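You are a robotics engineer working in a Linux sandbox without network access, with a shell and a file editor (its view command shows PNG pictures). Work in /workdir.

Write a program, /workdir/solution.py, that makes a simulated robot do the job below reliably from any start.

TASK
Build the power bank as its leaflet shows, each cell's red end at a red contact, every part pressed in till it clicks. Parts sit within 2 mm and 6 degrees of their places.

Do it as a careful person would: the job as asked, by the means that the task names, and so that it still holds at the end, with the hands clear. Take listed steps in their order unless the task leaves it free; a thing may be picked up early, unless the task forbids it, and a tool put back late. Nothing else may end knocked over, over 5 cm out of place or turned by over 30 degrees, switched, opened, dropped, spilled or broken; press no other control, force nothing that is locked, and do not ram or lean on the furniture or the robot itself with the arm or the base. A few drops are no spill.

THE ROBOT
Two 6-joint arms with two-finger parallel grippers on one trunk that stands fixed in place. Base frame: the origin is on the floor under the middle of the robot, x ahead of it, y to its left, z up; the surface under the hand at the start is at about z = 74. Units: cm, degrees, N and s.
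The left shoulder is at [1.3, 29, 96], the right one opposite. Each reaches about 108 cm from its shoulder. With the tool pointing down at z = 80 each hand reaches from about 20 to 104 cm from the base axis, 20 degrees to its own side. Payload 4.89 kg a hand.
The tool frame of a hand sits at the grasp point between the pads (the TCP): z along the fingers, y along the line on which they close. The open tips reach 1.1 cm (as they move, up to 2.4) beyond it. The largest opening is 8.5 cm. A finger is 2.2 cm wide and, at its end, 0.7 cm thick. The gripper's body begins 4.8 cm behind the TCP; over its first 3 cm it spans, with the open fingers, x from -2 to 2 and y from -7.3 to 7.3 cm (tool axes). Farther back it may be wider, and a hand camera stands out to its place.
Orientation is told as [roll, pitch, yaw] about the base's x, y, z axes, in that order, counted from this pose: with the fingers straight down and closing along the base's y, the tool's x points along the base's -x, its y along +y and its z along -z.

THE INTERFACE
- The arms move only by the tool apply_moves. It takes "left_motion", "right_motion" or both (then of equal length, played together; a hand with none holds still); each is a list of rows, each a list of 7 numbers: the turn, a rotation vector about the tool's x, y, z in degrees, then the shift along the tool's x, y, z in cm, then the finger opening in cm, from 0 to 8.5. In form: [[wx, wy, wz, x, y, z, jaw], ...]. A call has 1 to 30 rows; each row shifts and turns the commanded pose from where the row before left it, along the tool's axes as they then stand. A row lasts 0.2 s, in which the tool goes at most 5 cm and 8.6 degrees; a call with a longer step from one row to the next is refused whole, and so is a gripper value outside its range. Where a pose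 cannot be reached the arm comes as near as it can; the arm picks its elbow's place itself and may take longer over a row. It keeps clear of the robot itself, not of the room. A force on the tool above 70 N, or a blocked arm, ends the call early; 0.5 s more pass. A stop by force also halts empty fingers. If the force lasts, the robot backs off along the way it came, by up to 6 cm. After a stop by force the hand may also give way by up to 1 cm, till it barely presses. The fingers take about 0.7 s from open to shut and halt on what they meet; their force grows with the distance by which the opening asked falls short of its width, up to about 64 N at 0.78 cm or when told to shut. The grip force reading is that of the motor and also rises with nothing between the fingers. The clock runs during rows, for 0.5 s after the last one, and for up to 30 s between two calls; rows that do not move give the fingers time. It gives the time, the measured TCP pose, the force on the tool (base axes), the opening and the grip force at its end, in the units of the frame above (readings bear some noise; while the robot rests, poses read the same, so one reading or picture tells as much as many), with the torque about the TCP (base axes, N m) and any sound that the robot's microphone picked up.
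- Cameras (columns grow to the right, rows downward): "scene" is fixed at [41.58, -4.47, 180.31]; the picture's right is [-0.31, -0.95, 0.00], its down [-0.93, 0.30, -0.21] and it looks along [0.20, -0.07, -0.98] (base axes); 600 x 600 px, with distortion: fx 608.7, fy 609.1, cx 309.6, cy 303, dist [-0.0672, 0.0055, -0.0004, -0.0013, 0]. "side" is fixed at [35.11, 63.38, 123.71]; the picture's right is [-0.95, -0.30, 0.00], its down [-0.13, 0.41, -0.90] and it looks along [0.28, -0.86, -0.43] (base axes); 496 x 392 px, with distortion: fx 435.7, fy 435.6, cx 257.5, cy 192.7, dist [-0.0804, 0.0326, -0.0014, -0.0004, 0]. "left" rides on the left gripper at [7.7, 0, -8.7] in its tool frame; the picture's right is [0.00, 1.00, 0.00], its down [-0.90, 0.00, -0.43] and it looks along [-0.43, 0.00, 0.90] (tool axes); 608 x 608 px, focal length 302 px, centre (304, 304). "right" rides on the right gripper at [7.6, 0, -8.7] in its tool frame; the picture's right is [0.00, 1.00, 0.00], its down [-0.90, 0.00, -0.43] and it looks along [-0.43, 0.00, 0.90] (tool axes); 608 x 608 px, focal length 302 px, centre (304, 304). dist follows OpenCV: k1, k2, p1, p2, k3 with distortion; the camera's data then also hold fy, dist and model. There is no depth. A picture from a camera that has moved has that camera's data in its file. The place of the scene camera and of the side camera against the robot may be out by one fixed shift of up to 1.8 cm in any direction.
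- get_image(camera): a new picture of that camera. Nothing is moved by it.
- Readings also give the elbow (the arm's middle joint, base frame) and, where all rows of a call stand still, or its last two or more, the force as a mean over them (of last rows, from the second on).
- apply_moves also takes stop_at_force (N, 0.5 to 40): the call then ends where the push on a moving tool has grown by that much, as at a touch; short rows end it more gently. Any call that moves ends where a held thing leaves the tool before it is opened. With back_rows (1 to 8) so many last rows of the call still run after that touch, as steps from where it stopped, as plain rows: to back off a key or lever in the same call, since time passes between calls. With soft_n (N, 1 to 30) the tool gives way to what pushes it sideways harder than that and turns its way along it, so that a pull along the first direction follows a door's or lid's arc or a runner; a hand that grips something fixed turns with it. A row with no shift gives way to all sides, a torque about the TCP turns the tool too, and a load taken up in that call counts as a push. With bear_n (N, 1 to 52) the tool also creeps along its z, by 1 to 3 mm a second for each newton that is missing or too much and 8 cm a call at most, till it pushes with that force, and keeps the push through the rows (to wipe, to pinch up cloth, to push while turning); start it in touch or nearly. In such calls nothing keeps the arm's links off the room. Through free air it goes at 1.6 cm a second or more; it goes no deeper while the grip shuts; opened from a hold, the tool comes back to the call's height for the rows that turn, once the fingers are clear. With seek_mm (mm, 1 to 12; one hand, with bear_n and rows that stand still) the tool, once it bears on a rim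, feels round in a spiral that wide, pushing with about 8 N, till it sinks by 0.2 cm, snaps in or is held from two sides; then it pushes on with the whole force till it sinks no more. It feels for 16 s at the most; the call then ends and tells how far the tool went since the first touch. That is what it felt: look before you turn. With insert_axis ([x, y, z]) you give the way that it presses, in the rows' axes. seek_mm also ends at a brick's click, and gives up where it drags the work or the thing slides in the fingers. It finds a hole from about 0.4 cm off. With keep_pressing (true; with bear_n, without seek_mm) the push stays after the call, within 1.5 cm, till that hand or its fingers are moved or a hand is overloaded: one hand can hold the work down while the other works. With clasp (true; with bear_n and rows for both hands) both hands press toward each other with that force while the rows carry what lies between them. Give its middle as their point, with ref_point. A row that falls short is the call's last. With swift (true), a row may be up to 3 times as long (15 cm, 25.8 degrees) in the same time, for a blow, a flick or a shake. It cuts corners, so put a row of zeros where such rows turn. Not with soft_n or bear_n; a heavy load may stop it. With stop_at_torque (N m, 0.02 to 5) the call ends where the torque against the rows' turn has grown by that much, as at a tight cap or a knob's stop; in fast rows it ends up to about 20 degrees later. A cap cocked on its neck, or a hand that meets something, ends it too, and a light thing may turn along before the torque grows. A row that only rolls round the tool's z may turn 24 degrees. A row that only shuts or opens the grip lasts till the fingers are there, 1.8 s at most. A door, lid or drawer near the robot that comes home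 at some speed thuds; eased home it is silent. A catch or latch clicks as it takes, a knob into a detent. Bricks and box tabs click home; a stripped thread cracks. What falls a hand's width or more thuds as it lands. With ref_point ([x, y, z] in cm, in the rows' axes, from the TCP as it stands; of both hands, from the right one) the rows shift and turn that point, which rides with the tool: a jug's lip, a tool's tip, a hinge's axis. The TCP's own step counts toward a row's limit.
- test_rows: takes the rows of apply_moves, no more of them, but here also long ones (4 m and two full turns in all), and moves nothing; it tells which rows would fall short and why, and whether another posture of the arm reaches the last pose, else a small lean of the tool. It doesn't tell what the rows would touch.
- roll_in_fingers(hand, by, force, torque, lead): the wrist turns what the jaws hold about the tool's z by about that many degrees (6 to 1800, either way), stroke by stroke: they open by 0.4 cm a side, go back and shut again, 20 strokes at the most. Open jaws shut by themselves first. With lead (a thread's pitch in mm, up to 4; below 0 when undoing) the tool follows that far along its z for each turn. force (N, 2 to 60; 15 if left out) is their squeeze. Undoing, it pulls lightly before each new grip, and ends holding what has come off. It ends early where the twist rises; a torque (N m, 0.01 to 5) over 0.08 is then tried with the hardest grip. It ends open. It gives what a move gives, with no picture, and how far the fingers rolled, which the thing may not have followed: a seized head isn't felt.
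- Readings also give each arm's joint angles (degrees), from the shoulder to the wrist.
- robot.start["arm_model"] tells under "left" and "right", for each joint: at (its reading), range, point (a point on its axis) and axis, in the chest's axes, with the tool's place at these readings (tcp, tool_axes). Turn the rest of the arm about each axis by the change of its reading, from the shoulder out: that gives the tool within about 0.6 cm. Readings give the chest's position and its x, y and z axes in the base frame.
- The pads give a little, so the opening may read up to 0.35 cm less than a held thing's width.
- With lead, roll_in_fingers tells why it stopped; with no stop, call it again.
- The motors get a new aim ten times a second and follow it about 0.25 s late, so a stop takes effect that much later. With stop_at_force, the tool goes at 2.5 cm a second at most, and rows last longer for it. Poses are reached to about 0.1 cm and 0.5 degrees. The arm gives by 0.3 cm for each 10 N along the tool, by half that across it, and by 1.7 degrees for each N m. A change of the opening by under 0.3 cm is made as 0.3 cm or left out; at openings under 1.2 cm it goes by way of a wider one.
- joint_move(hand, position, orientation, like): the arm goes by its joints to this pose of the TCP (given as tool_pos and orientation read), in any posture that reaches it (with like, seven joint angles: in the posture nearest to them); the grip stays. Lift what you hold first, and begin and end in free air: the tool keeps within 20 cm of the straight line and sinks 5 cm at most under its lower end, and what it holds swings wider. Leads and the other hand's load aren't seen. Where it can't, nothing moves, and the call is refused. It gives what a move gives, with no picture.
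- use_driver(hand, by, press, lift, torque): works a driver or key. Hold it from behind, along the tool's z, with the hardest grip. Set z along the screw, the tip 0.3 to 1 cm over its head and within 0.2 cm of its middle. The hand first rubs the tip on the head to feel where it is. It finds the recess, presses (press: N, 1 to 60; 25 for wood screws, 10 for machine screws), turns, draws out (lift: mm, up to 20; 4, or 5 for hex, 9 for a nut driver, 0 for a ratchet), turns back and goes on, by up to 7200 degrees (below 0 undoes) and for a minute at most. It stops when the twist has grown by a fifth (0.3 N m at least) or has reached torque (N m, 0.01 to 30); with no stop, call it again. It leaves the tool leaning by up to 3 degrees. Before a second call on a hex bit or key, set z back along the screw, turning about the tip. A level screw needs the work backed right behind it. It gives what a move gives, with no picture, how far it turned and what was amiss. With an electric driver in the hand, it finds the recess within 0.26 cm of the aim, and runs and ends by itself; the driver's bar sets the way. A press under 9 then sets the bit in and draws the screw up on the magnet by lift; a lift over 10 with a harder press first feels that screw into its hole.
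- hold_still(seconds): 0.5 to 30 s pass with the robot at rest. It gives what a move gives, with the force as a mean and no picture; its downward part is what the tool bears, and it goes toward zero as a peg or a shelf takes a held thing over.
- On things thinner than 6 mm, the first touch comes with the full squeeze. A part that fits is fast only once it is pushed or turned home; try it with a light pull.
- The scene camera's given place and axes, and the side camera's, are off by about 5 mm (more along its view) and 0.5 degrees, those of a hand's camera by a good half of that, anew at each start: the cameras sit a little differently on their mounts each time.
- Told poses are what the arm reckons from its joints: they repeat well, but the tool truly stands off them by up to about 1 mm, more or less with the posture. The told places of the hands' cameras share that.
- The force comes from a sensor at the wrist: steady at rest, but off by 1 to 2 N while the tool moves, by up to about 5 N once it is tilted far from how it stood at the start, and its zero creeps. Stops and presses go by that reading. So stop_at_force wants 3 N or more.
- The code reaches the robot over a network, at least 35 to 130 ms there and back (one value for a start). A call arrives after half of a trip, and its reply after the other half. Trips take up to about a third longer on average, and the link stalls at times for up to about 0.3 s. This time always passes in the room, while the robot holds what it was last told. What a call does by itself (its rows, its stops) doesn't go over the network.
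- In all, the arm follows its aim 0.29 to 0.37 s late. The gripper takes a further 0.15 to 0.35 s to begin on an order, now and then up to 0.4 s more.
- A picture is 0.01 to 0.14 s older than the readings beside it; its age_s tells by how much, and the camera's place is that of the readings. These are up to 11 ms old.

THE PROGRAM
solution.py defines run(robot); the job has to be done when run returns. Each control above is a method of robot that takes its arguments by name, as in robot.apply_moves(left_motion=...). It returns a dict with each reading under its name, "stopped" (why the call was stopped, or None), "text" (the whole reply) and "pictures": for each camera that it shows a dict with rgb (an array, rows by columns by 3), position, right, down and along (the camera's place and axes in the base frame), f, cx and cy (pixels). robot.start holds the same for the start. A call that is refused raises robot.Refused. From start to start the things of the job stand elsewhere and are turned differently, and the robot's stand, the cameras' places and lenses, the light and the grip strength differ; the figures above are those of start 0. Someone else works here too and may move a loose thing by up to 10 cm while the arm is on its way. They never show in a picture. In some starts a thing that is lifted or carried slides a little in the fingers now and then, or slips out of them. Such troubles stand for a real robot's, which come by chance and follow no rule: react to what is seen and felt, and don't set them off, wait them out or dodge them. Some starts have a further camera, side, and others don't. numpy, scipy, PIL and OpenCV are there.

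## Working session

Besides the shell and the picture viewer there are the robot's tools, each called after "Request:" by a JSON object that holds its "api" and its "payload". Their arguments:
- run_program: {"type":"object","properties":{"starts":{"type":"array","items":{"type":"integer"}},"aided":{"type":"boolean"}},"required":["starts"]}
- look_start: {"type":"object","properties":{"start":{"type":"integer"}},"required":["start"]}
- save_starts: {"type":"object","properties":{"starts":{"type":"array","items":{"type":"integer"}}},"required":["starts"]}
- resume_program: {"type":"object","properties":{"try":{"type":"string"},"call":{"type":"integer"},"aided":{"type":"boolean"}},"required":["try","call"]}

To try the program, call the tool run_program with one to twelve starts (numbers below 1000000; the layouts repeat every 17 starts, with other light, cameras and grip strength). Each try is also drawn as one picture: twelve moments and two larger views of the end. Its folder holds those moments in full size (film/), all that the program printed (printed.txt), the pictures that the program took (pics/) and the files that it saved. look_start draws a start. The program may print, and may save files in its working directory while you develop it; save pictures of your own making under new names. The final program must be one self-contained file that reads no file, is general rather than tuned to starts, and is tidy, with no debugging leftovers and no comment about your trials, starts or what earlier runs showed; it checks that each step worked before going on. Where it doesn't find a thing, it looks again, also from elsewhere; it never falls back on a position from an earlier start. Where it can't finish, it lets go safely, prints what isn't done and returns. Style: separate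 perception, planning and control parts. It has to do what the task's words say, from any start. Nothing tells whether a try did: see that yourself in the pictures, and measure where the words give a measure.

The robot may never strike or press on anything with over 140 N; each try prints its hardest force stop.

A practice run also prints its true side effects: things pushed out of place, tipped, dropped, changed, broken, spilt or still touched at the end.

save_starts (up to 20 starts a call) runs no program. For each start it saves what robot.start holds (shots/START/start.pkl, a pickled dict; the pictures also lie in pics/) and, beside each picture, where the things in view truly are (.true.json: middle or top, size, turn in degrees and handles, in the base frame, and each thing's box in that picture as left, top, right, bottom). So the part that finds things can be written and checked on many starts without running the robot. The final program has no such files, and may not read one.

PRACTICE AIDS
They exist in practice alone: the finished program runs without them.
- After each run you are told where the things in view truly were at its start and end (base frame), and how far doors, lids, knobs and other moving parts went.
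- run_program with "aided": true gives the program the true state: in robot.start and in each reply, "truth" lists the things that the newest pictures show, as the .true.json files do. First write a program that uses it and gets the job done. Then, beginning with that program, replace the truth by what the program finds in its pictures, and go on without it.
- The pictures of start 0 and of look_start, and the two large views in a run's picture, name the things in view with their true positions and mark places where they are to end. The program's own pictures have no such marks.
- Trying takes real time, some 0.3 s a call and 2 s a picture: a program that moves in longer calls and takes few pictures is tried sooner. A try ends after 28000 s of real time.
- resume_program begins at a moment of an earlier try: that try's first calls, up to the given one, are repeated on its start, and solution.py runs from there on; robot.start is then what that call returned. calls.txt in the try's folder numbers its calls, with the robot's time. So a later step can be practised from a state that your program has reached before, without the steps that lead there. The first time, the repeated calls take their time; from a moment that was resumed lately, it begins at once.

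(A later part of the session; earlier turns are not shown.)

```bash
cd /workdir; wc -l dev/*.py; cat dev/p4_control.py
```

```text
    51 dev/base.py
    81 dev/base2.py
    16 dev/e1.py
    24 dev/e2.py
    27 dev/e3.py
    35 dev/e4.py
    33 dev/e5.py
    19 dev/e6.py
    31 dev/e7.py
   115 dev/hook.py
     9 dev/j1.py
   395 dev/p1_model.py
   531 dev/p2_perception.py
   425 dev/p3_planning.py
   677 dev/p4_control.py
    37 dev/x1.py
    32 dev/x2.py
  2538 total


# ====================================================================== Control

class Setback(Exception):
    """Something did not go as meant; the step may be tried again."""


class Arm:
    """One arm with its gripper and camera."""
    TOOL_AXES = np.array([-1, 1, -1])

    def __init__(self, robot, side, room):
        self.robot, self.side, self.room = robot, side, room
        self.reach, self.eye = Reach(robot.start, side, room), Eye()
        self.load = self.grip = None        # the held part and its pose in the hand
        self.gap = 0.0                      # the opening as it read when the part was taken
        self.clicked = False
        self.note(robot.start)
        self.aim, self.jaw = self.pose, min(8.5, self.opening)

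    def note(self, reply):
        roll, pitch, yaw = reply[f"{self.side}_orientation"]
        self.pose = frame(*reply[f"{self.side}_tool_pos"], yaw, pitch, roll)
        self.opening, self.squeeze = reply[f"{self.side}_gripper_width"], reply[f"{self.side}_grip_force"]
        self.force = np.array(reply[f"{self.side}_force"])
        self.listen(reply)

    def listen(self, reply):
        self.clicked |= "snap" in str(reply.get("heard"))

    @property
    def has_lost(self):
        return self.load and (self.squeeze < 3 or abs(self.opening - self.gap) > 0.35)

    def play(self, poses, **options):
        """Leads the hand through these poses, one row each."""
        for first in range(0, len(poses), 30):
            chunk = [self.aim, *poses[first:first + 30]]
            motions = [untwist(inverse(before) @ after) for before, after in zip(chunk, chunk[1:])]
            rows = [np.r_[motion[3:] * self.TOOL_AXES, motion[:3] * self.TOOL_AXES, self.jaw].tolist()
                    for motion in motions]
            reply = self.robot.apply_moves(**{f"{self.side}_motion": rows}, **options)
            self.note(reply)
            self.aim = self.pose if reply["stopped"] else chunk[-1]
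            if reply["stopped"]:
                raise Setback(f"the {self.side} arm stopped: {reply['stopped']}")

    def move(self, *corners, stride=4.5, **options):
        """Moves along straight lines through free air and comes to rest."""
        poses = [self.aim]
        for corner in corners:
            if np.abs(corner - poses[-1]).max() > 1e-3:
                poses += self.reach.between(poses[-1], corner, stride)
        self.play([*poses[1:], corners[-1]], **options)
        lag = untwist(inverse(self.aim) @ self.pose)
        miss = np.linalg.norm(lag[:3])
        self.aim = self.aim @ twist(lag * (1 if miss > 0.15 else 0.2))
        if miss > 1:
            raise Setback(f"the {self.side} arm fell short of its way")
        if self.has_lost:
            raise Setback(f"the {self.load.name} has left the fingers")

    def travel(self, goal, level):
        """Goes to a pose with the fingers and the load above this level on the way."""
        points = hand_points(self.jaw)
        if self.load:
            points = np.r_[points, carry(self.grip, lattice(*self.load.box().T))]
        self.move(*self.reach.route(self.aim, goal, level, points), stride=3.0 if self.load else 4.5)

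    def settle(self, goal, tolerance):
        """Moves to a pose; joints that stick short of it are freed by a small sway."""
        self.move(goal)
        for turn in range(8):
            if apart(self.pose, goal) < tolerance:
                return
            sway = frame(0.15 * np.cos(2.4 * turn), 0.15 * np.sin(2.4 * turn), 0.15) @ goal
            self.move(sway, goal)

    def bear_down(self, goal, limit, stride=0.3, up=np.array([0, 0, 1])):
        """Sinks toward a pose in short steps until it is there, something clicks or it pushes with this force.

        Returns how far above the pose it has stopped.
        """
        idle, clicked = self.force, self.clicked
        for _ in range(30):
            way = (goal - self.pose)[:3, 3]
            height, force = -way @ up, (self.force - idle) @ up
            if height < 0.05 or force > limit or self.clicked != clicked:
                break
            drift = (way + height * up) * (0.7 if force > 4 else 0)
            self.play([frame(*drift - min(stride, height) * up) @ self.aim])
        return (self.pose - goal)[:3, 3] @ up

    def set_jaw(self, opening):
        self.jaw = float(np.clip(opening, 0, 8.5))
        self.play([self.aim] * 3)

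    def seize(self, part, pose, hand, width, grazes, doubt=0.4):
        """Brings the open fingers to a pose at a part and shuts them on this width, which may be off by `doubt`."""
        self.move(hand @ frame(z=0.9), hand @ frame(z=0.45 * grazes), stop_at_force=8)
        if grazes and self.bear_down(hand @ frame(z=-0.15), 2.5, 0.15, hand[:3, 2]) > 0.5:
            raise Setback(f"something is in the way of the fingers at the {part.name}")
        self.set_jaw(width - part.squeeze)
        while self.squeeze < 8 and self.jaw > max(0, width - doubt - 0.1):
            self.set_jaw(self.jaw - 0.35)
        if self.squeeze < 4 or abs(self.opening - width + 0.1) > min(doubt, max(0.45, width - 0.3)):
            raise Setback(f"the fingers did not close on the {part.name}")
        x, _, z = carry(inverse(self.pose), hand[:3, 3])
        self.load, self.grip, self.gap = part, frame(x, 0, z) @ inverse(hand) @ pose, self.opening

    def let_go(self, play=0.4):
        """Opens the fingers a little; returns where the part was."""
        pose, self.load, self.grip = self.pose @ self.grip, None, None
        self.set_jaw(self.gap + 0.003 * self.squeeze + play)
        return pose

    def look(self):
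        reply = self.robot.get_image(camera=self.side)
        self.listen(reply)
        load = [(self.pose @ self.grip, self.load.box(0.15))] if self.load else []
        opening = self.gap + 0.25 if self.load else self.opening
        return View(reply["pictures"][self.side], self.eye, self.pose, opening, self.room.table, load)


class Builder:
    """Works through the leaflet."""
    ATTEMPTS = 12
    SITE, SIDING = (45, -10), (54, -10)     # about where the bank is built and where parts are laid aside

    def __init__(self, robot):
        self.scene = Scene()
        self.arms = [Arm(robot, side, self.scene.room) for side in ("right", "left")]
        self.surveys = 0
        self.begin(None)

    def begin(self, step):
        self.step = step
        self.tried = []                     # poses of the hand at which it failed to get the part
        self.presses = 0                    # odd while the last thing tried with the part was to press it
        for arm in self.arms:
            arm.clicked = False

    def build(self):
        self.persist(self.lay_out_shell)
        for arm in self.arms:
            self.persist(self.calibrate, arm)
        while len(self.scene.done) < len(LEAFLET):
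            self.begin(next(step for step in LEAFLET if step not in self.scene.done))
            self.persist(self.fit)

    def persist(self, action, *arguments):
        for _ in range(self.ATTEMPTS):
            try:
                return action(*arguments)
            except Setback as setback:
                print(f"Setback: {setback}")
                self.recover()
        raise Setback("too many setbacks")

    @property
    def headroom(self):
        """The level above which a hand and its load are clear of everything on the table."""
        scene = self.scene
        return scene.room.table + max(LOOSE_TOP, scene.height()) + (0.7 if scene.stray is None else 3.5)

    @property
    def clicked(self):
        return any(arm.clicked for arm in self.arms)

    @property
    def by_turn(self):
        """The arms, the working one first."""
        return sorted(self.arms, key=lambda arm: arm is not self.arm)

    def use(self, arm):
        if arm is not self.arm:
            self.park(self.arm)
            self.arm = arm

    def park(self, arm):
        arm.travel(arm.reach.park, self.headroom + 5)

    # ------------------------------------------------------------ finding

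    def survey(self):
        """Looks over the whole table with both hands and lists the loose parts."""
        scene, views = self.scene, []
        for arm in self.by_turn:
            for pose in survey_views(arm.side, scene.room.table, self.surveys):
                arm.travel(pose, self.headroom + 5)
                views.append(arm.look())
            self.park(arm)
        if not self.surveys:
            scene.room.chart(views)
        self.surveys += 1
        if scene.bank is not None:
            self.spot_bank(views)
        found = inventory(views, scene.wanted(), scene.room, scene.bank_solids(0.5))
        scene.loose = {part: [pose for _, pose in results] for part, results in found.items()}
        for part, pose in scene.loose_parts():
            if part.half[0] > 5:
                scene.room.lay_bare(pose, part.box(1.5))

    def spot_bank(self, views):
        host, place = self.scene.host()
        results = [result for view in views for result in sight(view, host, self.scene.room, view.load, 3)]
        quality, pose = max(results, key=lambda result: result[0], default=(0, None))
        if quality > 0.3:
            self.scene.bank = levelled(pose) @ inverse(place)
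        return quality > 0.3

    def find_bank(self):
        """Looks for the bank around where it was; from higher up if the hand is empty."""
        arm, bank = self.arm, self.scene.bank
        for x, y in ((3, 0), (3, 8), (3, -8), (12, 6), (-6, -6)):
            if arm.load:
                pose = frame(*carry(bank, (x, y, 0))[:2] - arm.pose[:2, 3]) @ arm.pose
            else:
                pose = bank @ frame(x, y, 20)
            if arm.reach.allows(pose):
                arm.travel(pose, self.headroom)
                if self.spot_bank([arm.look()]):
                    return
        raise Setback("the bank is not to be seen")

    def measure_bank(self, views, solids=(), shifts=(0.3, 1.0), least=0.63):
        """Measures the bank in these views; tells whether they show it about where it was."""
        host, place = self.scene.host()
        fits = [follow(host, self.scene.bank @ place, views, STANDING, lambda view: [*view.load, *solids], shift, 4 * shift)
                for shift in shifts]
        pose, support = max(fits, key=lambda fit: np.mean(fit[1]))
        if min(support) > least:
            self.scene.bank = levelled(pose) @ inverse(place)
        return min(support) > least

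    def calibrate(self, arm):
        """Finds how a hand's camera is mounted, from views of the bottom shell."""
        self.use(arm)
        self.find_bank()
        poses, views = calibration_views(self.scene.bank), []
        for pose in filter(arm.reach.allows, poses):
            arm.travel(pose, self.headroom)
            views.append(arm.look())
        sightings = [(view, lock_on(view, WHITE, self.scene.bank, (), 1.0, 4), ()) for view in views]
        pose, support = measure(WHITE, sightings, self.scene.bank, STANDING, [0.3] * 3 + [0.4] * 3)
        if min(support) < 0.6:
            arm.eye.correction = np.eye(4)
            raise Setback("the views of the bottom shell disagree")
        self.scene.bank = levelled(pose)

    # ------------------------------------------------------------ taking

    def take(self, part, seat):
        """Gets a part of this kind into a hand, ready for this seat, unless it is found lying in a seat."""
        scene = self.scene
        searches = [None, *search_places(scene.room.table, self.arm.pose), None]
        for _ in range(30):
            if scene.stray is not None:
                if self.retrieve(part, seat):
                    return
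            elif self.arm.load:
                return
            elif scene.loose.get(part):
                self.pick(part, seat)
            elif not searches:
                break
            else:
                scene.stray = searches.pop(0)
                if scene.stray is None:
                    self.survey()
        raise Setback(f"no {part.name} is to be had")

    def pick(self, part, seat):
        """Goes for the loose part, with the arm and the grasp, that makes the least work."""
        scene, options = self.scene, []
        for rough in scene.loose[part][:scene.wanted()[part]]:
            relief = scene.relief(but=rough)
            grasps = [(arm, plan_grasp(arm.reach, arm.pose, part, rough, seat, relief)) for arm in self.arms]
            options += [(grasp.cost + (arm is not self.arm) + apart(rough, seat) / 8, arm, rough, grasp)
                        for arm, grasp in grasps if grasp]
        if options:
            _, arm, rough, grasp = min(options, key=lambda option: option[0])
            self.use(arm)
            arm.jaw = grasp.opening
            sighting = self.inspect(part, rough, grasp.pose @ grasp.hand)
            if sighting:
                self.approach(part, *sighting, seat)
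        elif scene.room.by_the_wall(scene.loose[part][0]):
            self.draw_from_wall(part)
        else:
            scene.stray = scene.loose[part].pop(0)

    def inspect(self, part, rough, hand):
        """Looks down on a loose part and notes where it is; returns the view and its pose, or None."""
        scene, arm = self.scene, self.arm
        level = max(rough[2, 3] + part.top, scene.room.table + LOOSE_TOP) + 1.5
        if scene.bank is not None and apart(rough, scene.bank) < 22:
            level = max(level, self.headroom + 0.5)
        pose = top_view(arm.reach, part, hand, level)
        for rise in (0, 10):
            arm.travel(raised(pose, rise), self.headroom + 1)
            view = arm.look()
            results = [(quality - apart(found, rough) / 20, found)
                       for quality, found in sight(view, part, scene.room, scene.bank_solids(0.3)) if quality > 0.3]
            if results:
                found = max(results, key=lambda result: result[0])[1]
                scene.revise(part, rough, found)
                turn = wrapped((yaw_of(found) - yaw_of(rough)) * len(part.turns)) / len(part.turns)
                return (view, found) if not rise and apart(found, rough) < 2 and abs(turn) < 25 else None
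        scene.revise(part, rough)
        return None

    def approach(self, part, first_view, rough, seat):
        """Measures a loose part from just above it and takes it if it is still there."""
        scene, arm = self.scene, self.arm
        grasp = plan_grasp(arm.reach, arm.pose, part, rough, seat, scene.relief(but=rough))
        if not grasp:
            return
        arm.jaw = grasp.opening
        arm.travel(raised(grasp.pose @ grasp.hand, part.top - part.tip_level + 1.6), arm.pose[2, 3] - 3)
< truncated lines 342-401 >
...        self.lay_aside(0)
        pose, views = self.examine(part)
        scene.stray = pose
        if pose is None:
            return False
        step = scene.seat_under(part, pose)
        if step and self.presses % 2 == 0:
            self.step = step
            return True
        self.presses += self.presses % 2

        def doubt(hand, opening):
            tips = carry(hand, lattice(np.linspace(-1, 1, 5), np.outer((-1, 1), opening / 2 + np.array([0.1, 0.6])).ravel(),
                                       -fingertip(opening)))
            low = tips[:, 2].min() < scene.room.table + 1.5
            tips[:, 2] = scene.room.table + 0.3
            repeats = sum(apart(hand, old) < 0.6 and abs(hand[:3, 1] @ old[:3, 1]) > 0.95 for old in self.tried)
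            return 4 * repeats + (10 * clutter(views, tips) if low else 0)

        relief = scene.relief()
        if not (self.take_as_it_lies(part, pose, seat, relief, doubt) or part is FUSE and self.hand_over(pose, relief, doubt)
                or self.turn_over(part, pose, relief, doubt)):
            if scene.room.by_the_wall(pose):
                scene.stray = None
                scene.revise(part, None, pose)
            raise Setback(f"the fingers can't get at the {part.name}")
        return False

    def examine(self, part):
        """Looks for the stray part, from high up and then from near; returns its pose and the views, or Nones."""
        scene = self.scene
        near = [*scene.stray[:2, 3], scene.room.table + 1]
        views = self.look_around(near, 16)
        if views and scene.bank is not None and apart(scene.stray, scene.bank) < 15:
            if not self.measure_bank(views, least=0.45) and self.spot_bank(views):
                self.measure_bank(views, least=0.45)
        for _, rough in scene.find(part, views, near, 12)[:4] if views else []:
            views = self.look_around(part.middle(rough), 7 if part.half[0] < 5 else 11)
            for quality, pose in scene.find(part, views, part.middle(rough), 2)[:1] if views else []:
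                if quality > 0.25:
                    return pose, views
        return None, None

    def look_around(self, place, height):
        """Views of a place from several sides, or none if it is out of reach."""
        height = max(height, self.headroom + 1.5 - place[2])
        arm, poses = max(((arm, views_around(arm.reach, arm.pose, place, height)) for arm in self.by_turn),
                         key=lambda option: len(option[1]))
        views = []
        for pose in poses if len(poses) > 1 else []:
            self.use(arm)
            arm.jaw = 8.5
            arm.travel(pose, self.headroom)
            views.append(arm.look())
        return views

    def come_over(self, arm, hand, opening):
        self.use(arm)
        arm.jaw = opening
        arm.travel(hand @ frame(z=3), self.headroom)

    def take_as_it_lies(self, part, pose, seat, relief, doubt):
        for arm in self.by_turn if tilt_of(pose) < (6 if part is FUSE else 28) else []:
            grasp = plan_grasp(arm.reach, arm.pose, part, pose, seat, relief, doubt)
            if grasp and grasp.cost < 4.5:
                self.come_over(arm, grasp.pose @ grasp.hand, grasp.opening)
                self.lift(part, grasp.pose, grasp.pose @ grasp.hand, part.width, grasp.grazes or part is PANE)
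                self.scene.stray = None
                return True
        return False

    def turn_over(self, part, pose, relief, doubt):
        """Pinches a part as it lies and lays it in the open, as nearly upright as the hand can lean."""
        for pinch, arm in product(pinches(part, pose, relief, doubt), self.by_turn):
            if all(arm.reach.allows(pinch.hand @ frame(z=back)) for back in (0, 6)):
                self.come_over(arm, pinch.hand, pinch.opening)
                self.lift(part, pose, pinch.hand, pinch.width, pinch.grazes, 1.2)
                self.lay_aside(pinch.lean)
                return True
        return False

    def hand_over(self, pose, relief, doubt):
        """Takes a fuse that lies flat by its foot and gives it to the other hand, which takes its head."""
        flat, hand = fuse_by_its_foot(pose)
        giver = next((arm for arm in self.by_turn if arm.reach.allows(hand)), None)
        opening = FUSE.width + 1
        if abs(pose[2, 0]) < 0.97 or not giver or relief.leeway(hand, opening, FUSE.width) < -0.2 or doubt(hand, opening) > 1:
            return False
        self.come_over(giver, hand, opening)
        self.lift(FUSE, flat, hand, FUSE.width, True)
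        taker, (_, hold) = self.by_turn[1], holds_on(FUSE)[0]
        place = meeting(self.scene.room.table, *(hold if arm is taker else inverse(giver.grip) for arm in self.arms))
        giver.travel(place @ inverse(giver.grip), self.headroom)
        pose, views, taker.jaw = giver.pose @ giver.grip, [], opening
        for side in (-4, 4):
            taker.travel(pose @ hold @ frame(0, side, 4.5), self.headroom)
            views.append(taker.look())
        fingers = [(giver.pose, box) for box in hand_blocks(FUSE.width)]
        pose, support = follow(FUSE, pose, views, HANDED, lambda view: fingers, 0.5, 0)
        if min(support) < 0.4:
            raise Setback("the fuse is not where it should be in the other hand")
        taker.move(pose @ hold @ frame(z=2.5))
        taker.seize(FUSE, pose, pose @ hold @ frame(z=0.1), FUSE.width, True)
        self.arm, self.scene.stray = taker, None
        giver.let_go(1.0)
        giver.move(giver.aim @ frame(z=4), stride=1.0)
        self.park(giver)
        return True

    def lay_aside(self, lean):
        scene, arm = self.scene, self.arm
        sites, relief = scene.clearings(arm.load, self.SIDING), scene.relief()
        goals = (plan_put_down(arm.reach, arm.load, arm.grip, pitch, sites, relief) for pitch in (lean, lean / 2, 0))
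        goal = next((goal for goal in goals if goal is not None), None)
        if goal is None:
            raise Setback(f"there is no room to lay down the {arm.load.name}")
        self.put_down(goal)

    def put_down(self, goal):
        """Lowers the load by touch from above this pose of the hand; it is then the stray part."""
        arm = self.arm
        arm.travel(raised(goal, 0.9), self.headroom)
        arm.bear_down(raised(goal, -0.6), 2.5, 0.2)
        self.scene.stray = arm.let_go(1.0)
        arm.move(raised(arm.aim @ frame(z=2), 0.5), raised(arm.aim @ frame(z=3), 2), stride=1.5)

    # ------------------------------------------------------------ setting and pressing

    def lay_out_shell(self):
        """Moves the bottom shell to the building site."""
        scene = self.scene
        if not self.surveys:
            self.survey()
        site = scene.clearings(WHITE, self.SITE, but=next(iter(scene.loose.get(WHITE, [])), None))[0]
        self.take(WHITE, site)
        self.arm.travel(raised(site @ inverse(self.arm.grip), 0.9), self.headroom)
        self.arm.bear_down(raised(site @ inverse(self.arm.grip), -0.4), 3, 0.2)
        pose = self.arm.let_go(1.0)
        scene.bank = frame(*pose[:2, 3], scene.room.table, yaw_of(pose))
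        self.arm.move(raised(self.arm.aim, 3))

    def fit(self):
        """Takes the step's part, sets it into its seat, presses it home and checks it; goes on from any of these."""
        if self.step in self.scene.done:
            return
        if not self.clicked:
            self.take(self.step.part, self.scene.seat(self.step))
        if self.arm.load:
            self.set_in(self.step, self.line_up(self.step))
        if not self.clicked:
            self.press_home(self.step)
        self.check_seated(self.step)

    def line_up(self, step):
        """Measures the seat and the held part; returns the hand's pose with the part in its seat."""
        scene, arm, part = self.scene, self.arm, step.part
        hover = self.headroom - 0.25 - scene.room.table - step.seat[2, 3] - part.bottom
        if part.half[0] < 3:
            hover -= max(0, LOOSE_TOP - scene.height())
        for _ in range(5):
            over = raised(scene.seat(step) @ inverse(arm.grip), hover)
            views = []
            for pose in seat_views(part, scene.bank, over, arm.pose):
                arm.travel(pose, self.headroom - 0.25)
                views.append(arm.look())
                self.measure_load(views[-1])
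            if self.measure_bank(views):
                goal = scene.seat(step) @ inverse(arm.grip)
                if apart(goal, over) < (0.5 if part.half[0] < 3 else 1.5):
                    arm.move(raised(goal, hover), stride=3.0)
                    return goal
            elif not self.spot_bank(views):
                self.find_bank()
        scene.stray = arm.pose @ arm.grip
        raise Setback(f"the seat of the {part.name} is not to be seen")

    def set_in(self, step, goal):
        """Lowers the held part into its seat and lets go of it."""
        arm = self.arm
        lower = self.push_in_fuse if step.part is FUSE else self.lower_part
        if not lower(step, goal):
            arm.move(raised(goal, step.release + 1.5), stride=1.0)
            raise Setback(f"the {step.part.name} does not enter its seat")
        self.scene.stray = arm.let_go()
        arm.move(raised(goal, step.release + 2.5), stride=1.0)

    def lower_part(self, step, goal):
        self.arm.settle(raised(goal, step.release + 0.45), 0.04)
        return self.arm.bear_down(raised(goal, step.release), 5, 0.25) < 0.3

    def push_in_fuse(self, step, goal):
        """Aims once more from just above the slot and pushes the fuse in while holding it."""
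        arm = self.arm
        arm.move(raised(goal, 1.0))
        view = arm.look()
        self.measure_load(view)
        self.measure_bank([view], shifts=(0.15,), least=0.5)
        goal = self.scene.seat(step) @ inverse(arm.grip)
        arm.settle(raised(goal, 0.85), 0.02)
        return arm.bear_down(raised(goal, -0.1), 38, 0.25) < 0.5 or arm.clicked

    def press_home(self, step):
        """Checks how the part lies in its seat and presses it with the shut fingers till it clicks."""
        scene, arm, part = self.scene, self.arm, step.part
        tips = self.facing(scene.seat(step)) @ frame(z=step.face + fingertip(0))
        self.presses += 1
        if apart(arm.pose, tips) > 1:
            arm.jaw = part.width + 0.5
            arm.travel(raised(tips, 2.5), self.headroom)
        for turn, spot_x in enumerate(step.spots * (1 if len(step.spots) > 1 else 2)):
            if not self.lies_ready(step):
                raise Setback(f"the {part.name} does not lie ready in its seat")
            tips = self.facing(scene.seat(step) @ frame(spot_x, 0, step.face + fingertip(0)))
            arm.jaw = 0
            arm.move(raised(tips, 2.5), raised(tips, 2.5))
            arm.set_jaw(0)
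            arm.move(raised(tips, 0.6 * step.release + 0.15))
            arm.bear_down(raised(tips, -0.5), step.force + 4 * min(turn + self.presses - 1, 3 if part is CELL else 2))
            height = arm.pose[2, 3] - tips[2, 3]
            arm.move(raised(tips, 2.5), stride=1.5)
            if arm.clicked and height < 0.2:
                return
            if self.presses > 3 and height < 0.05:
                print(f"The {part.name} is pressed down to its depth, but no click was heard.")
                return
            arm.set_jaw(part.width + 0.5)
        raise Setback(f"the {part.name} has not clicked in")

    def lies_ready(self, step):
        """Looks at the part in its seat and at the bank; a cell, which jams if it is pressed aslant, from two sides."""
        scene, arm, part = self.scene, self.arm, step.part
        views = [arm.look()]
        if part is CELL:
            arm.move(seat_views(part, scene.bank, raised(arm.aim, 0.5), arm.pose)[0])
            views.append(arm.look())
        pose, support = follow(part, raised(scene.seat(step), 0.5 * step.release), views, LYING / (1 if part is CELL else 3))
        if part.half[0] < 5:
            self.measure_bank(views, [(pose, part.box(0.1))], (0.4,))
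        askew = part is CELL and abs(pitch_of(pose)) > CELL_SLANT
        return part is PANE or min(support) > 0.35 and apart(pose, scene.seat(step)) < 0.45 and not askew

    def facing(self, pose):
        """This pose of the hand or its half turn, whichever is nearer."""
        return min((pose, pose @ frame(yaw=180)), key=lambda hand: abs(wrapped(yaw_of(hand) - yaw_of(self.arm.pose))))

    def check_seated(self, step):
        """Looks down on a part that has clicked and on the bank, which the press may have shifted."""
        scene, arm, part = self.scene, self.arm, step.part
        scene.done.append(step)
        scene.stray, arm.jaw = None, 3
        arm.travel(top_view(arm.reach, part, self.facing(scene.seat(step)), self.headroom + 0.5), self.headroom)
        view = arm.look()
        if self.measure_bank([view]) and part is not PANE:
            pose, _ = follow(part, scene.seat(step), [view], FLAT, shift=0.4)
            if apart(pose, scene.seat(step)) > 0.2:
                print(f"The {part.name} has clicked but seems {10 * apart(pose, scene.seat(step)):.0f} mm off its place.")

    # ------------------------------------------------------------ getting clear

    def recover(self):
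        """Lifts the hands clear and parks the idle one; the working one keeps what it still holds."""
        for arm in self.by_turn[::-1]:
            try:
                arm.play([arm.aim] * 2)
                if arm.load and (arm.has_lost or arm.clicked or arm is not self.arm):
                    pose = arm.let_go(0.4 if arm.clicked else 1.0)
                    self.scene.stray = pose if arm is self.arm else self.scene.stray
                elif not arm.load and arm.squeeze > 4 and arm.opening > 0.05:
                    arm.set_jaw(arm.opening + 0.8)
                back = arm.pose @ frame(z=2.5)
                arm.move(back, raised(back, max(0, self.headroom + 2.5 - back[2, 3])), stride=1.5)
                if arm is not self.arm:
                    self.park(arm)
            except Setback as setback:
                print(f"Setback: {setback}")

    def finish(self):
        """Puts down what is still held and takes the hands away."""
        if self.arm.load:
            self.persist(lambda: self.arm.load and self.lay_aside(0))
        self.arm.jaw = 8.5
        self.park(self.arm)


def run(robot):
    builder = Builder(robot)
    try:
        builder.build()
    except (Setback, robot.Refused) as reason:
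        print(f"Giving up: {reason}")
    try:
        builder.finish()
    except (Setback, robot.Refused) as reason:
        print(f"The hands may not be clear: {reason}")
    missing = [step.part.name for step in LEAFLET if step not in builder.scene.done]
    print("Not fitted: " + ", ".join(missing) if missing else "The power bank is built; every part clicked in.")
```

```bash
cd /workdir; cat dev/p1_model.py
```

```text
"""Builds the power bank in the order of its leaflet.

Model       the parts' shapes, colours and seats, and the shape of the hand
Perception  finds parts by their colours and measures them by their edges
Planning    chooses the building site, viewpoints, grasps and the arm
Control     moves the arms, sets and presses each part and checks it

Lengths are in cm, angles in degrees, forces in N. A pose is a 4x4 matrix. A part's
x axis points to the bank's port end and its z axis up. A hand's pose has its
origin at the TCP, z from the fingertips to the wrist, y along the line on which
the fingers close and x away from the camera.
"""
from collections import Counter
from dataclasses import dataclass, field, replace
from functools import lru_cache
from itertools import product

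import cv2
import numpy as np
from scipy.ndimage import map_coordinates, maximum_filter1d, minimum_filter1d
from scipy.spatial.transform import Rotation


# ======================================================================== Model

def frame(x=0.0, y=0.0, z=0.0, yaw=0.0, pitch=0.0, roll=0.0):
    pose = np.eye(4)
    pose[:3, :3] = Rotation.from_euler("xyz", [roll, pitch, yaw], degrees=True).as_matrix()
    pose[:3, 3] = x, y, z
    return pose


def twist(motion):
    """The pose of a shift followed by a rotation vector."""
    pose = np.eye(4)
    pose[:3, :3] = Rotation.from_rotvec(motion[3:6], degrees=True).as_matrix()
    pose[:3, 3] = motion[:3]
    return pose


def untwist(pose):
    return np.r_[pose[:3, 3], Rotation.from_matrix(pose[:3, :3]).as_rotvec(degrees=True)]


def inverse(pose):
    return np.linalg.inv(pose)


def carry(pose, points):
    return np.asarray(points, float) @ pose[:3, :3].T + pose[:3, 3]


def yaw_of(pose):
    return np.degrees(np.arctan2(pose[1, 0], pose[0, 0]))


def pitch_of(pose):
    return -np.degrees(np.arcsin(np.clip(pose[2, 0], -1, 1)))


def roll_of(pose):
    return np.degrees(np.arctan2(pose[2, 1], pose[2, 2]))


def tilt_of(pose):
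    return np.degrees(np.arccos(np.clip(pose[2, 2], -1, 1)))


def levelled(pose):
    return frame(*pose[:3, 3], yaw_of(pose))


def raised(pose, height):
    return frame(z=height) @ pose


def apart(a, b):
    """The horizontal distance between two poses."""
    return np.linalg.norm(a[:2, 3] - b[:2, 3])


def wrapped(angle):
    return (angle + 180) % 360 - 180


def lattice(xs, ys, zs):
    return np.stack(np.meshgrid(xs, ys, zs, indexing="ij"), -1).reshape(-1, 3).astype(float)


def oblong(x, y, half_x, half_y, z):
    return lattice((x - half_x, x + half_x), (y - half_y, y + half_y), z)


def rounded(half_x, half_y, radius, zs):
    """The corners of a box with round upright edges."""
    turn = np.radians(np.arange(0, 91, 22.5))
    arc = np.c_[half_x + radius * (np.cos(turn) - 1), half_y + radius * (np.sin(turn) - 1)]
    return np.array([[*(point * sign), z] for point in arc for sign in product((-1, 1), repeat=2)
                     for z in np.atleast_1d(zs)])


def ring(radius, heights):
    turn = np.radians(np.arange(0, 360, 11.25))
    return np.array([[radius * np.cos(a), radius * np.sin(a), z] for a in turn for z in heights])


def barrel(radius, ends):
    return ring(radius, ends)[:, [2, 0, 1]]


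def block(xs, ys, zs):
    """A box as its lowest and highest corner."""
    return np.sort(np.array([xs, ys, zs], float), axis=1).T


TABLE = 74.0

# Mixes of red, green and blue that are higher inside a patch than around it.
LIGHT, DARK = (1 / 3, 1 / 3, 1 / 3), (-1 / 3, -1 / 3, -1 / 3)
RED, GREEN, TEAL = (1, -1, 0), (-1, 1, 0), (-1, 0.5, 0.5)
YELLOW, ORANGE, NOT_TEAL = (0.5, 0.5, -1), (1, 0, -1), (1, -0.5, -0.5)


@dataclass(eq=False)
class Patch:
    """A convex body or mark whose outline can be seen; `along` keeps the edges of one axis only."""
    points: np.ndarray
    tint: tuple
    along: int = None
    weight: float = 1.0


@dataclass(eq=False)
class Skin:
    """Points on a part's surface, each with its colour and a normal as long as its share of the area."""
    points: np.ndarray
    normals: np.ndarray
    colours: np.ndarray

    def __add__(self, other):
        return Skin(*(np.concatenate(pair) for pair in zip(vars(self).values(), vars(other).values())))

    @property
    def core(self):
        """The middle of what has the main colour."""
        return np.average(self.points, 0, np.linalg.norm(self.normals, axis=1) * (self.colours == self.colours[0]))

    @property
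    def radius(self):
        return np.linalg.norm(self.points - self.core, axis=1).mean()

    def marked(self, colour, xs, ys, zs):
        low, high = block(xs, ys, zs)
        return replace(self, colours=np.where(np.all((low <= self.points) & (self.points <= high), 1), colour, self.colours))


def cuboid(colour, xs, ys, zs, pitch):
    box = block(xs, ys, zs)
    size = box[1] - box[0]
    ticks = [np.linspace(*ends, 2 * int(np.ceil(np.ptp(ends) / pitch)) + 1)[1::2] for ends in box.T]
    points, normals = [], []
    for axis, side in product(range(3), range(2)):
        face = lattice(*(box[side, k] if k == axis else ticks[k] for k in range(3)))
        points += [*face]
        normals += [np.eye(3)[axis] * (2 * side - 1) * size.prod() / size[axis] / len(face)] * len(face)
    return Skin(np.array(points), np.array(normals), np.full(len(points), colour))


def drum(colour, radius, ends, pitch, axes=(0, 1, 2)):
    """A cylinder along the last of the axes."""
    levels = np.linspace(*ends, 2 * int(np.ceil(np.ptp(ends) / pitch)) + 1)[1::2]
    wall = ring(radius, levels).reshape(32, -1, 3)[::2].reshape(-1, 3)
    lids = np.concatenate([ring(share * radius, ends).reshape(32, 2, 3)[::4].reshape(-1, 3) for share in (0.5, 0.87)])
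    normals = np.r_[wall * [1, 1, 0] * 2 * np.pi * np.ptp(ends) / len(wall),
                    np.sign(lids - np.mean(ends)) * [0, 0, 2 * np.pi * radius ** 2 / len(lids)]]
    order = np.argsort(axes)
    return Skin(np.r_[wall, lids][:, order], normals[:, order], np.full(len(normals), colour))


@dataclass(eq=False)
class Part:
    name: str
    half: tuple                 # half its length and width
    top: float                  # its highest level above its origin
    rests: tuple                # heights above the table at which its origin is looked for
    signature: list             # (colour, points that have it); the first point is the anchor
    patches: list
    walls: list = field(default_factory=list)       # boxes that hide its own marks
    skin: Skin = None           # for parts that can come to lie in any way; it begins with the main colour
    turns: tuple = (0,)         # yaws under which it is the same part
    tip_level: float = 0.3      # level of the fingertips on it in a grasp
    grip_shift: float = 0.0     # place of the fingers along it in a grasp
    squeeze: float = 0.35
    margin: float = 1.2         # how much wider than it the fingers open
    bottom: float = 0.0

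    @property
    def width(self):
        return 2 * self.half[1]

    @property
    def surface(self):
        return (self.skin or cuboid("any", *self.box().T, 0.4)).points

    def middle(self, pose):
        return carry(pose, self.box().mean(0))

    def box(self, grow=0.0):
        x, y = self.half[0] + grow, self.half[1] + grow
        return block((-x, x), (-y, y), (self.bottom - grow, self.top + grow))


BAY_Y, BAY_X = 1.11, (-5.76, 1.35)
CELL_SLANT = 5.8        # a cell that slants more than this has an end on a wall of its bay


def shell(name, floor, rim, tone, extra, **grasp):
    """A shell with four bays, their marks at the level `floor`, and its rim at the level `rim`."""
    plus, minus, dividers = (-3.32, 3.79), (-8.12, -1.015), ((-2.29, -2.03), (4.81, 5.01))
    patches = [Patch(lattice((9.11, 9.3), (-2, 2), rim), LIGHT, 1),
               Patch(lattice((-9.3, -9.11), (-2, 2), rim), LIGHT, 1),
               Patch(lattice((-8.8, -2.5), (-0.1, 0.1), rim), LIGHT, 0),
               Patch(lattice((-1.8, 4.6), (-0.1, 0.1), rim), LIGHT, 0)]
    patches += [Patch(lattice(xs, (-2, 2), rim + 0.29), LIGHT, 1) for xs in dividers]
    walls = [block(xs, (-2.12, 2.12), (0, rim + 0.28)) for xs in dividers]
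    walls += [block((-9.1, 4.8), (-0.1, 0.1), (0, rim - 0.01)), block((-9.3, 9.3), (-2.55, 2.55), (0, floor - 0.02))]
    for side in (-1, 1):
        y = side * BAY_Y
        patches += [Patch(lattice((-7.5, 4.7), (side * 2.12, side * 2.55), rim), LIGHT, 0),
                    Patch(lattice((6.2, 8.8), (side * 2.36, side * 2.55), rim), LIGHT, 0)]
        patches += [Patch(oblong(x, y, 0.115, 0.44, floor), DARK, weight=2) for x in minus]
        for x in plus:
            patches += [Patch(oblong(x, y, 0.115, 0.44, floor), RED, weight=2),
                        Patch(oblong(x, y, 0.44, 0.115, floor), RED, weight=2)]
        walls += [block((-9.3, 9.3), (side * 2.12, side * 2.55), (0, rim - 0.01)),
                  block((side * 9.11, side * 9.3), (-2.55, 2.55), (0, rim - 0.01))]
    floors = lattice((-6.5, -4.6, 0.5, 2.5), (-BAY_Y, BAY_Y), floor)
    signature = [("reddish", lattice(plus[1], (BAY_Y, -BAY_Y), floor)),
                 ("reddish", lattice(plus[0], (BAY_Y, -BAY_Y), floor)),
                 ("plain", floors), (tone, floors)]
    return Part(name, (9.3, 2.55), rim + 0.3, (0.0,), signature, patches + extra, walls, margin=1.8, **grasp)


WHITE = shell("white bottom shell", 0.26, 1.2, "whitish", [], tip_level=0.45)

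FUSE_X, FUSE_Y = 5.5, 0.9
GREY = shell("grey middle shell", 1.17, 2.08, "greyish",
             [Patch(oblong(FUSE_X, y, 0.075, 0.57, 1.94), DARK, weight=3) for y in (-FUSE_Y, FUSE_Y)], tip_level=0.9)

CELL = Part(
    "cell", (3.25, 0.92), 0.92, (0.92, 1.4),
    [("red", lattice((2.7, 2.45, 2.95), (0, -0.4, 0.4), 0.75)),
     ("green", lattice((-2.8, -1.6, -0.4, 0.8, 1.7), (-0.45, 0, 0.45), 0.75)),
     ("green", lattice((-2.8, -2.2), (-0.45, 0, 0.45), 0.75)),
     ("green", lattice((1.0, 1.7), (-0.45, 0, 0.45), 0.75))],
    [Patch(np.r_[barrel(0.91, (-3.15, 2.27)), barrel(0.84, [-3.22])], GREEN),
     Patch(np.r_[barrel(0.91, (2.27, 3.13)), barrel(0.84, [3.2])], RED)],
    [block((-3.1, 3.1), (-y, y), (-z, z)) for y, z in ((0.8, 0.4), (0.4, 0.8), (0.63, 0.63))],
    drum("green", 0.91, (-3.2, 2.27), 0.7, (1, 2, 0)) + drum("red", 0.91, (2.27, 3.2), 0.35, (1, 2, 0)),
    tip_level=-0.28, squeeze=0.4, margin=1.1, bottom=-0.92)

TORCH = Part(
    "torch module", (1.4, 1.1), 0.9, (1.3, 0.3),
    [("yellow", lattice(1.07, (0, -0.55, 0.55), 0.9)),
     ("light", lattice((-0.8, -0.4, 0.0), (-0.5, 0, 0.5), 0.9)),
     ("not yellow", lattice((-0.8, -0.2, 2.0), (-0.5, 0.5), 0.9)),
     ("not green", lattice((-0.8, 0.5), (-0.5, 0.5), 0.9))],
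    [Patch(lattice((-1.12, 0.32), (-0.82, 0.82), 0.9), LIGHT),
     Patch(lattice((0.75, 1.39), (-0.92, 0.92), 0.9), YELLOW)],
    skin=cuboid("black", (-1.4, 1.4), (-1.1, 1.1), (0, 0.9), 0.35).marked("white", (-1.12, 0.32), (-0.82, 0.82), (0.89, 1))
    .marked("yellow", (0.75, 1.39), (-0.92, 0.92), (0.89, 1)).marked("yellow", (1.39, 2), (-0.7, 0.7), (0.1, 0.8)),
    tip_level=0.45)

BOARD = Part(
    "control board", (1.35, 2.0), 1.1, (1.3, 0.3),
    [("green", np.r_[lattice(-1.05, (0, -1.6, -0.8), 0.78), lattice((-0.3, 0.5), (-1.6, 0.35), 0.78)]),
     ("not green", lattice((-0.35, 0.35), (-0.85, -0.35), 0.78)),
     ("not green", np.r_[lattice((-2.0, 2.0), (-1, 1), 0.78), lattice(0, (-2.6, 2.6), 0.78)]),
     ("dark", lattice((-0.35, 0.35), (-0.85, -0.35), 0.78)),
     ("yellowish", lattice(1.09, (-1.0, -0.6, -0.2), 0.78))],
    [Patch(rounded(1.35, 2.0, 0.1, (0.65, 0.78)), GREEN),
     Patch(lattice((-0.75, 0.75), (-1.2, 0.0), 0.78), RED),
     Patch(lattice((0.98, 1.2), (-1.32, 0.1), 0.78), ORANGE)],
    skin=(cuboid("green", (-1.35, 1.35), (-2, 2), (0.65, 0.78), 0.35).marked("dark", (-0.75, 0.75), (-1.2, 0), (0.77, 1))
          .marked("yellowish", (0.98, 1.3), (-1.32, 0.1), (0.77, 1)).marked("any", (-0.8, 1.3), (0.5, 1.9), (0.77, 1))
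          .marked("any", (-1.3, -0.6), (-1.9, 1.9), (0, 0.66)).marked("not green", (0.1, 1.3), (-1.7, -0.4), (0, 0.66))
          .marked("not green", (0.6, 1.3), (0.5, 1.4), (0, 0.66))
          + cuboid("any", (-1.3, 1.3), (-1.8, 1.8), (0, 0.65), 1.0)),
    tip_level=0.42)

FUSE = Part(
    "fuse", (0.2, 0.55), 1.6, (0.6,),
    [("red", lattice(0, (0, -0.3, 0.3), (1.4, 1.55))),
     ("not red", np.r_[lattice((-0.95, 0.95), (-0.4, 0.4), 1.3), lattice(0, (-1.2, 1.2), 1.3)]),
     ("not green", ring(1.5, [1.3])[::4])],
    [Patch(lattice((-0.2, 0.2), (-0.55, 0.55), (0.8, 1.6)), RED)],
    skin=(cuboid("red", (-0.2, 0.2), (-0.55, 0.55), (0.8, 1.6), 0.16)
          + cuboid("metal", (-0.03, 0.03), (-0.53, 0.53), (0, 0.8), 0.2).marked("any", (-1, 1), (-0.2, 0.2), (0, 1))),
    turns=(0, 180), tip_level=1.22, grip_shift=0.65, squeeze=1.1)

DISPLAY = Part(
    "display", (1.1, 0.9), 0.9, (1.3, 0.3),
    [("green", lattice(0.65, (-0.05, -0.3, 0.2), 0.9)),
     ("not green", np.r_[lattice((-0.5, 0.0, 1.3), (-0.4, 0.4), 0.9), lattice(0.65, (-1, 1), 0.9)]),
     ("not green", ring(1.7, [0.9])[::4]),
     ("dim", lattice((-0.75, -0.35, 0.05), (-0.55, 0, 0.55), 0.9))],
    [Patch(lattice((-0.99, 0.99), (-0.79, 0.79), 0.9), DARK),
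     Patch(lattice((0.47, 0.84), (-0.5, 0.4), 0.9), GREEN)],
    skin=cuboid("white", (-1.1, 1.1), (-0.9, 0.9), (0, 0.9), 0.28).marked("black", (-1, 1), (-0.8, 0.8), (0.89, 1))
    .marked("green", (0.47, 0.84), (-0.5, 0.4), (0.89, 1)),
    tip_level=0.5)

PORT_X, WINDOW_Y, BUTTON_Y = 7.52, -0.6, 1.5
COVER = Part(
    "top cover", (9.3, 2.55), 1.3, (0.0,),
    [("teal", np.r_[lattice(-8.4, (0, -1.8, 1.8), 1.3), lattice((-4, 0, 5.3), (-1.9, 1.9), 1.3)]),
     ("teal", lattice((6.6, 8.5), 1.9, 1.3)),
     ("not teal", lattice((7.0, 8.0), (-1.1, -0.1), 1.3)),
     ("not teal", np.r_[lattice(-10.5, (-1, 1), 1.3), lattice((-7, 7), (-3.8, 3.8), 0.6)])],
    [Patch(rounded(9.29, 2.54, 0.6, 1.28), TEAL),
     Patch(oblong(PORT_X, WINDOW_Y, 1.36, 1.16, 1.3), NOT_TEAL, weight=2),
     Patch(oblong(PORT_X, BUTTON_Y, 0.275, 0.275, 1.3), NOT_TEAL, weight=2)],
    tip_level=0.4, margin=1.8)

PANE = Part(
    "window pane", (1.35, 1.15), 0.3, (1.3, 0.3),
    [("smoked", lattice((0, -0.95, 0.95), (0, -0.75, 0.75), 0.3)),
     ("pale", np.r_[lattice((-2.4, 2.4), (-0.8, 0.8), 0.3), lattice((-1, 1), (-2.2, 2.2), 0.3)])],
    [Patch(lattice((-1.35, 1.35), (-1.15, 1.15), 0.3), DARK)],
    skin=cuboid("shaded", (-1.35, 1.35), (-1.15, 1.15), (0, 0.3), 0.3), turns=(0, 180), tip_level=-0.06)

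BUTTON = Part(
    "power button", (0.6, 0.6), 1.2, (0.0, 0.5),
    [("orange", lattice((0, -0.25, 0.25), (0, -0.25, 0.25), 1.1)),
     ("not orange", ring(1.3, [0.9])[::4])],
    [Patch(np.r_[ring(0.59, (0.55, 1.1)), ring(0.52, [1.2])], ORANGE)],
    skin=drum("orange", 0.6, (0.55, 1.2), 0.17) + drum("orange", 0.26, (0, 0.55), 0.17),
    turns=tuple(range(0, 360, 30)), tip_level=0.75)


@dataclass(eq=False)
class Step:
    part: Part
    seat: np.ndarray            # the part's pose in the frame of the bottom shell
    release: float              # how far above its seat the fingers let go of it
    face: float                 # level of the face that is pressed, above its origin
    spots: tuple = (0.0,)       # places along it where it is pressed, in turn
    force: float = 45           # how hard it is pressed at first


def cell_steps(level):
    return [Step(CELL, frame(x, y, level), 1.1, 0.92, force=22) for x in BAY_X[::-1] for y in (-BAY_Y, BAY_Y)]


LEAFLET = [*cell_steps(1.18),
           Step(TORCH, frame(7.31, 0, 0.29), 0.2, 0.9),
           Step(GREY, frame(z=1.2), 0.3, 2.08, (1.0, 3.2, -5.5, 0.0)),
           *cell_steps(3.28),
           Step(BOARD, frame(PORT_X, 0, 2.37), 0.55, 0.78),
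           Step(FUSE, frame(FUSE_X, -FUSE_Y, 2.42), 0.0, 1.6, (0.65,)),
           Step(FUSE, frame(FUSE_X, FUSE_Y, 2.42), 0.0, 1.6, (0.65,)),
           Step(DISPLAY, frame(PORT_X, WINDOW_Y, 3.15), 0.15, 0.9),
           Step(COVER, frame(z=3.28), 0.35, 1.3, (0.0, 4.5, -6.0, 2.0)),
           Step(PANE, frame(PORT_X, WINDOW_Y, 4.28), 0.44, 0.3),
           Step(BUTTON, frame(PORT_X, BUTTON_Y, 4.03), 0.25, 1.2)]


def filled(host, places):
    """A shell as it looks with cells at these places."""
    if not len(places):
        return host
    caps, wraps = (np.concatenate([points + place for place in places]) for _, points in CELL.signature[:2])
    marks = np.concatenate([points for _, points in host.signature[:2]])
    bare = [mark for mark in marks if np.abs(places[:, :2] + [2.4, 0] - mark[:2]).sum(1).min() > 0.5]
    signature = [("red", caps), ("green", wraps)] + ([("reddish", np.array(bare))] if bare else [])
    patches = [replace(patch, points=patch.points + place, weight=0.3) for place in places for patch in CELL.patches]
    walls = [wall + place for place in places for wall in CELL.walls]
    return replace(host, signature=signature, patches=host.patches + patches, walls=host.walls + walls,
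                   top=places[0, 2] + CELL.top)


def fingertip(opening):
    """How far the fingertips reach beyond the TCP."""
    return float(np.interp(opening, [0, 2, 3.5, 5, 6.8, 8.5], [2.33, 2.35, 2.26, 2.05, 1.63, 1.02]))


def hand_blocks(opening):
    """Boxes around the fingers, their links and the gripper's body, in the hand's frame."""
    gap, tip = opening / 2, -fingertip(opening) - 0.05
    blocks = [block((-2.3, 2.3), (-7.9, 7.9), (4.1, 9))]
    for side in (-1, 1):
        blocks += [block((-1.1, 1.1), (side * gap, side * (gap + 0.7)), (tip, 5)),
                   block((-1.4, 1.4), (side * (gap + 0.1), side * (gap + 1.5)), (tip + 1.6, 5)),
                   block((-1.9, 1.9), (side * (gap + 0.1), side * (gap + 4.9)), (tip + 3.7, 5))]
    return blocks
```

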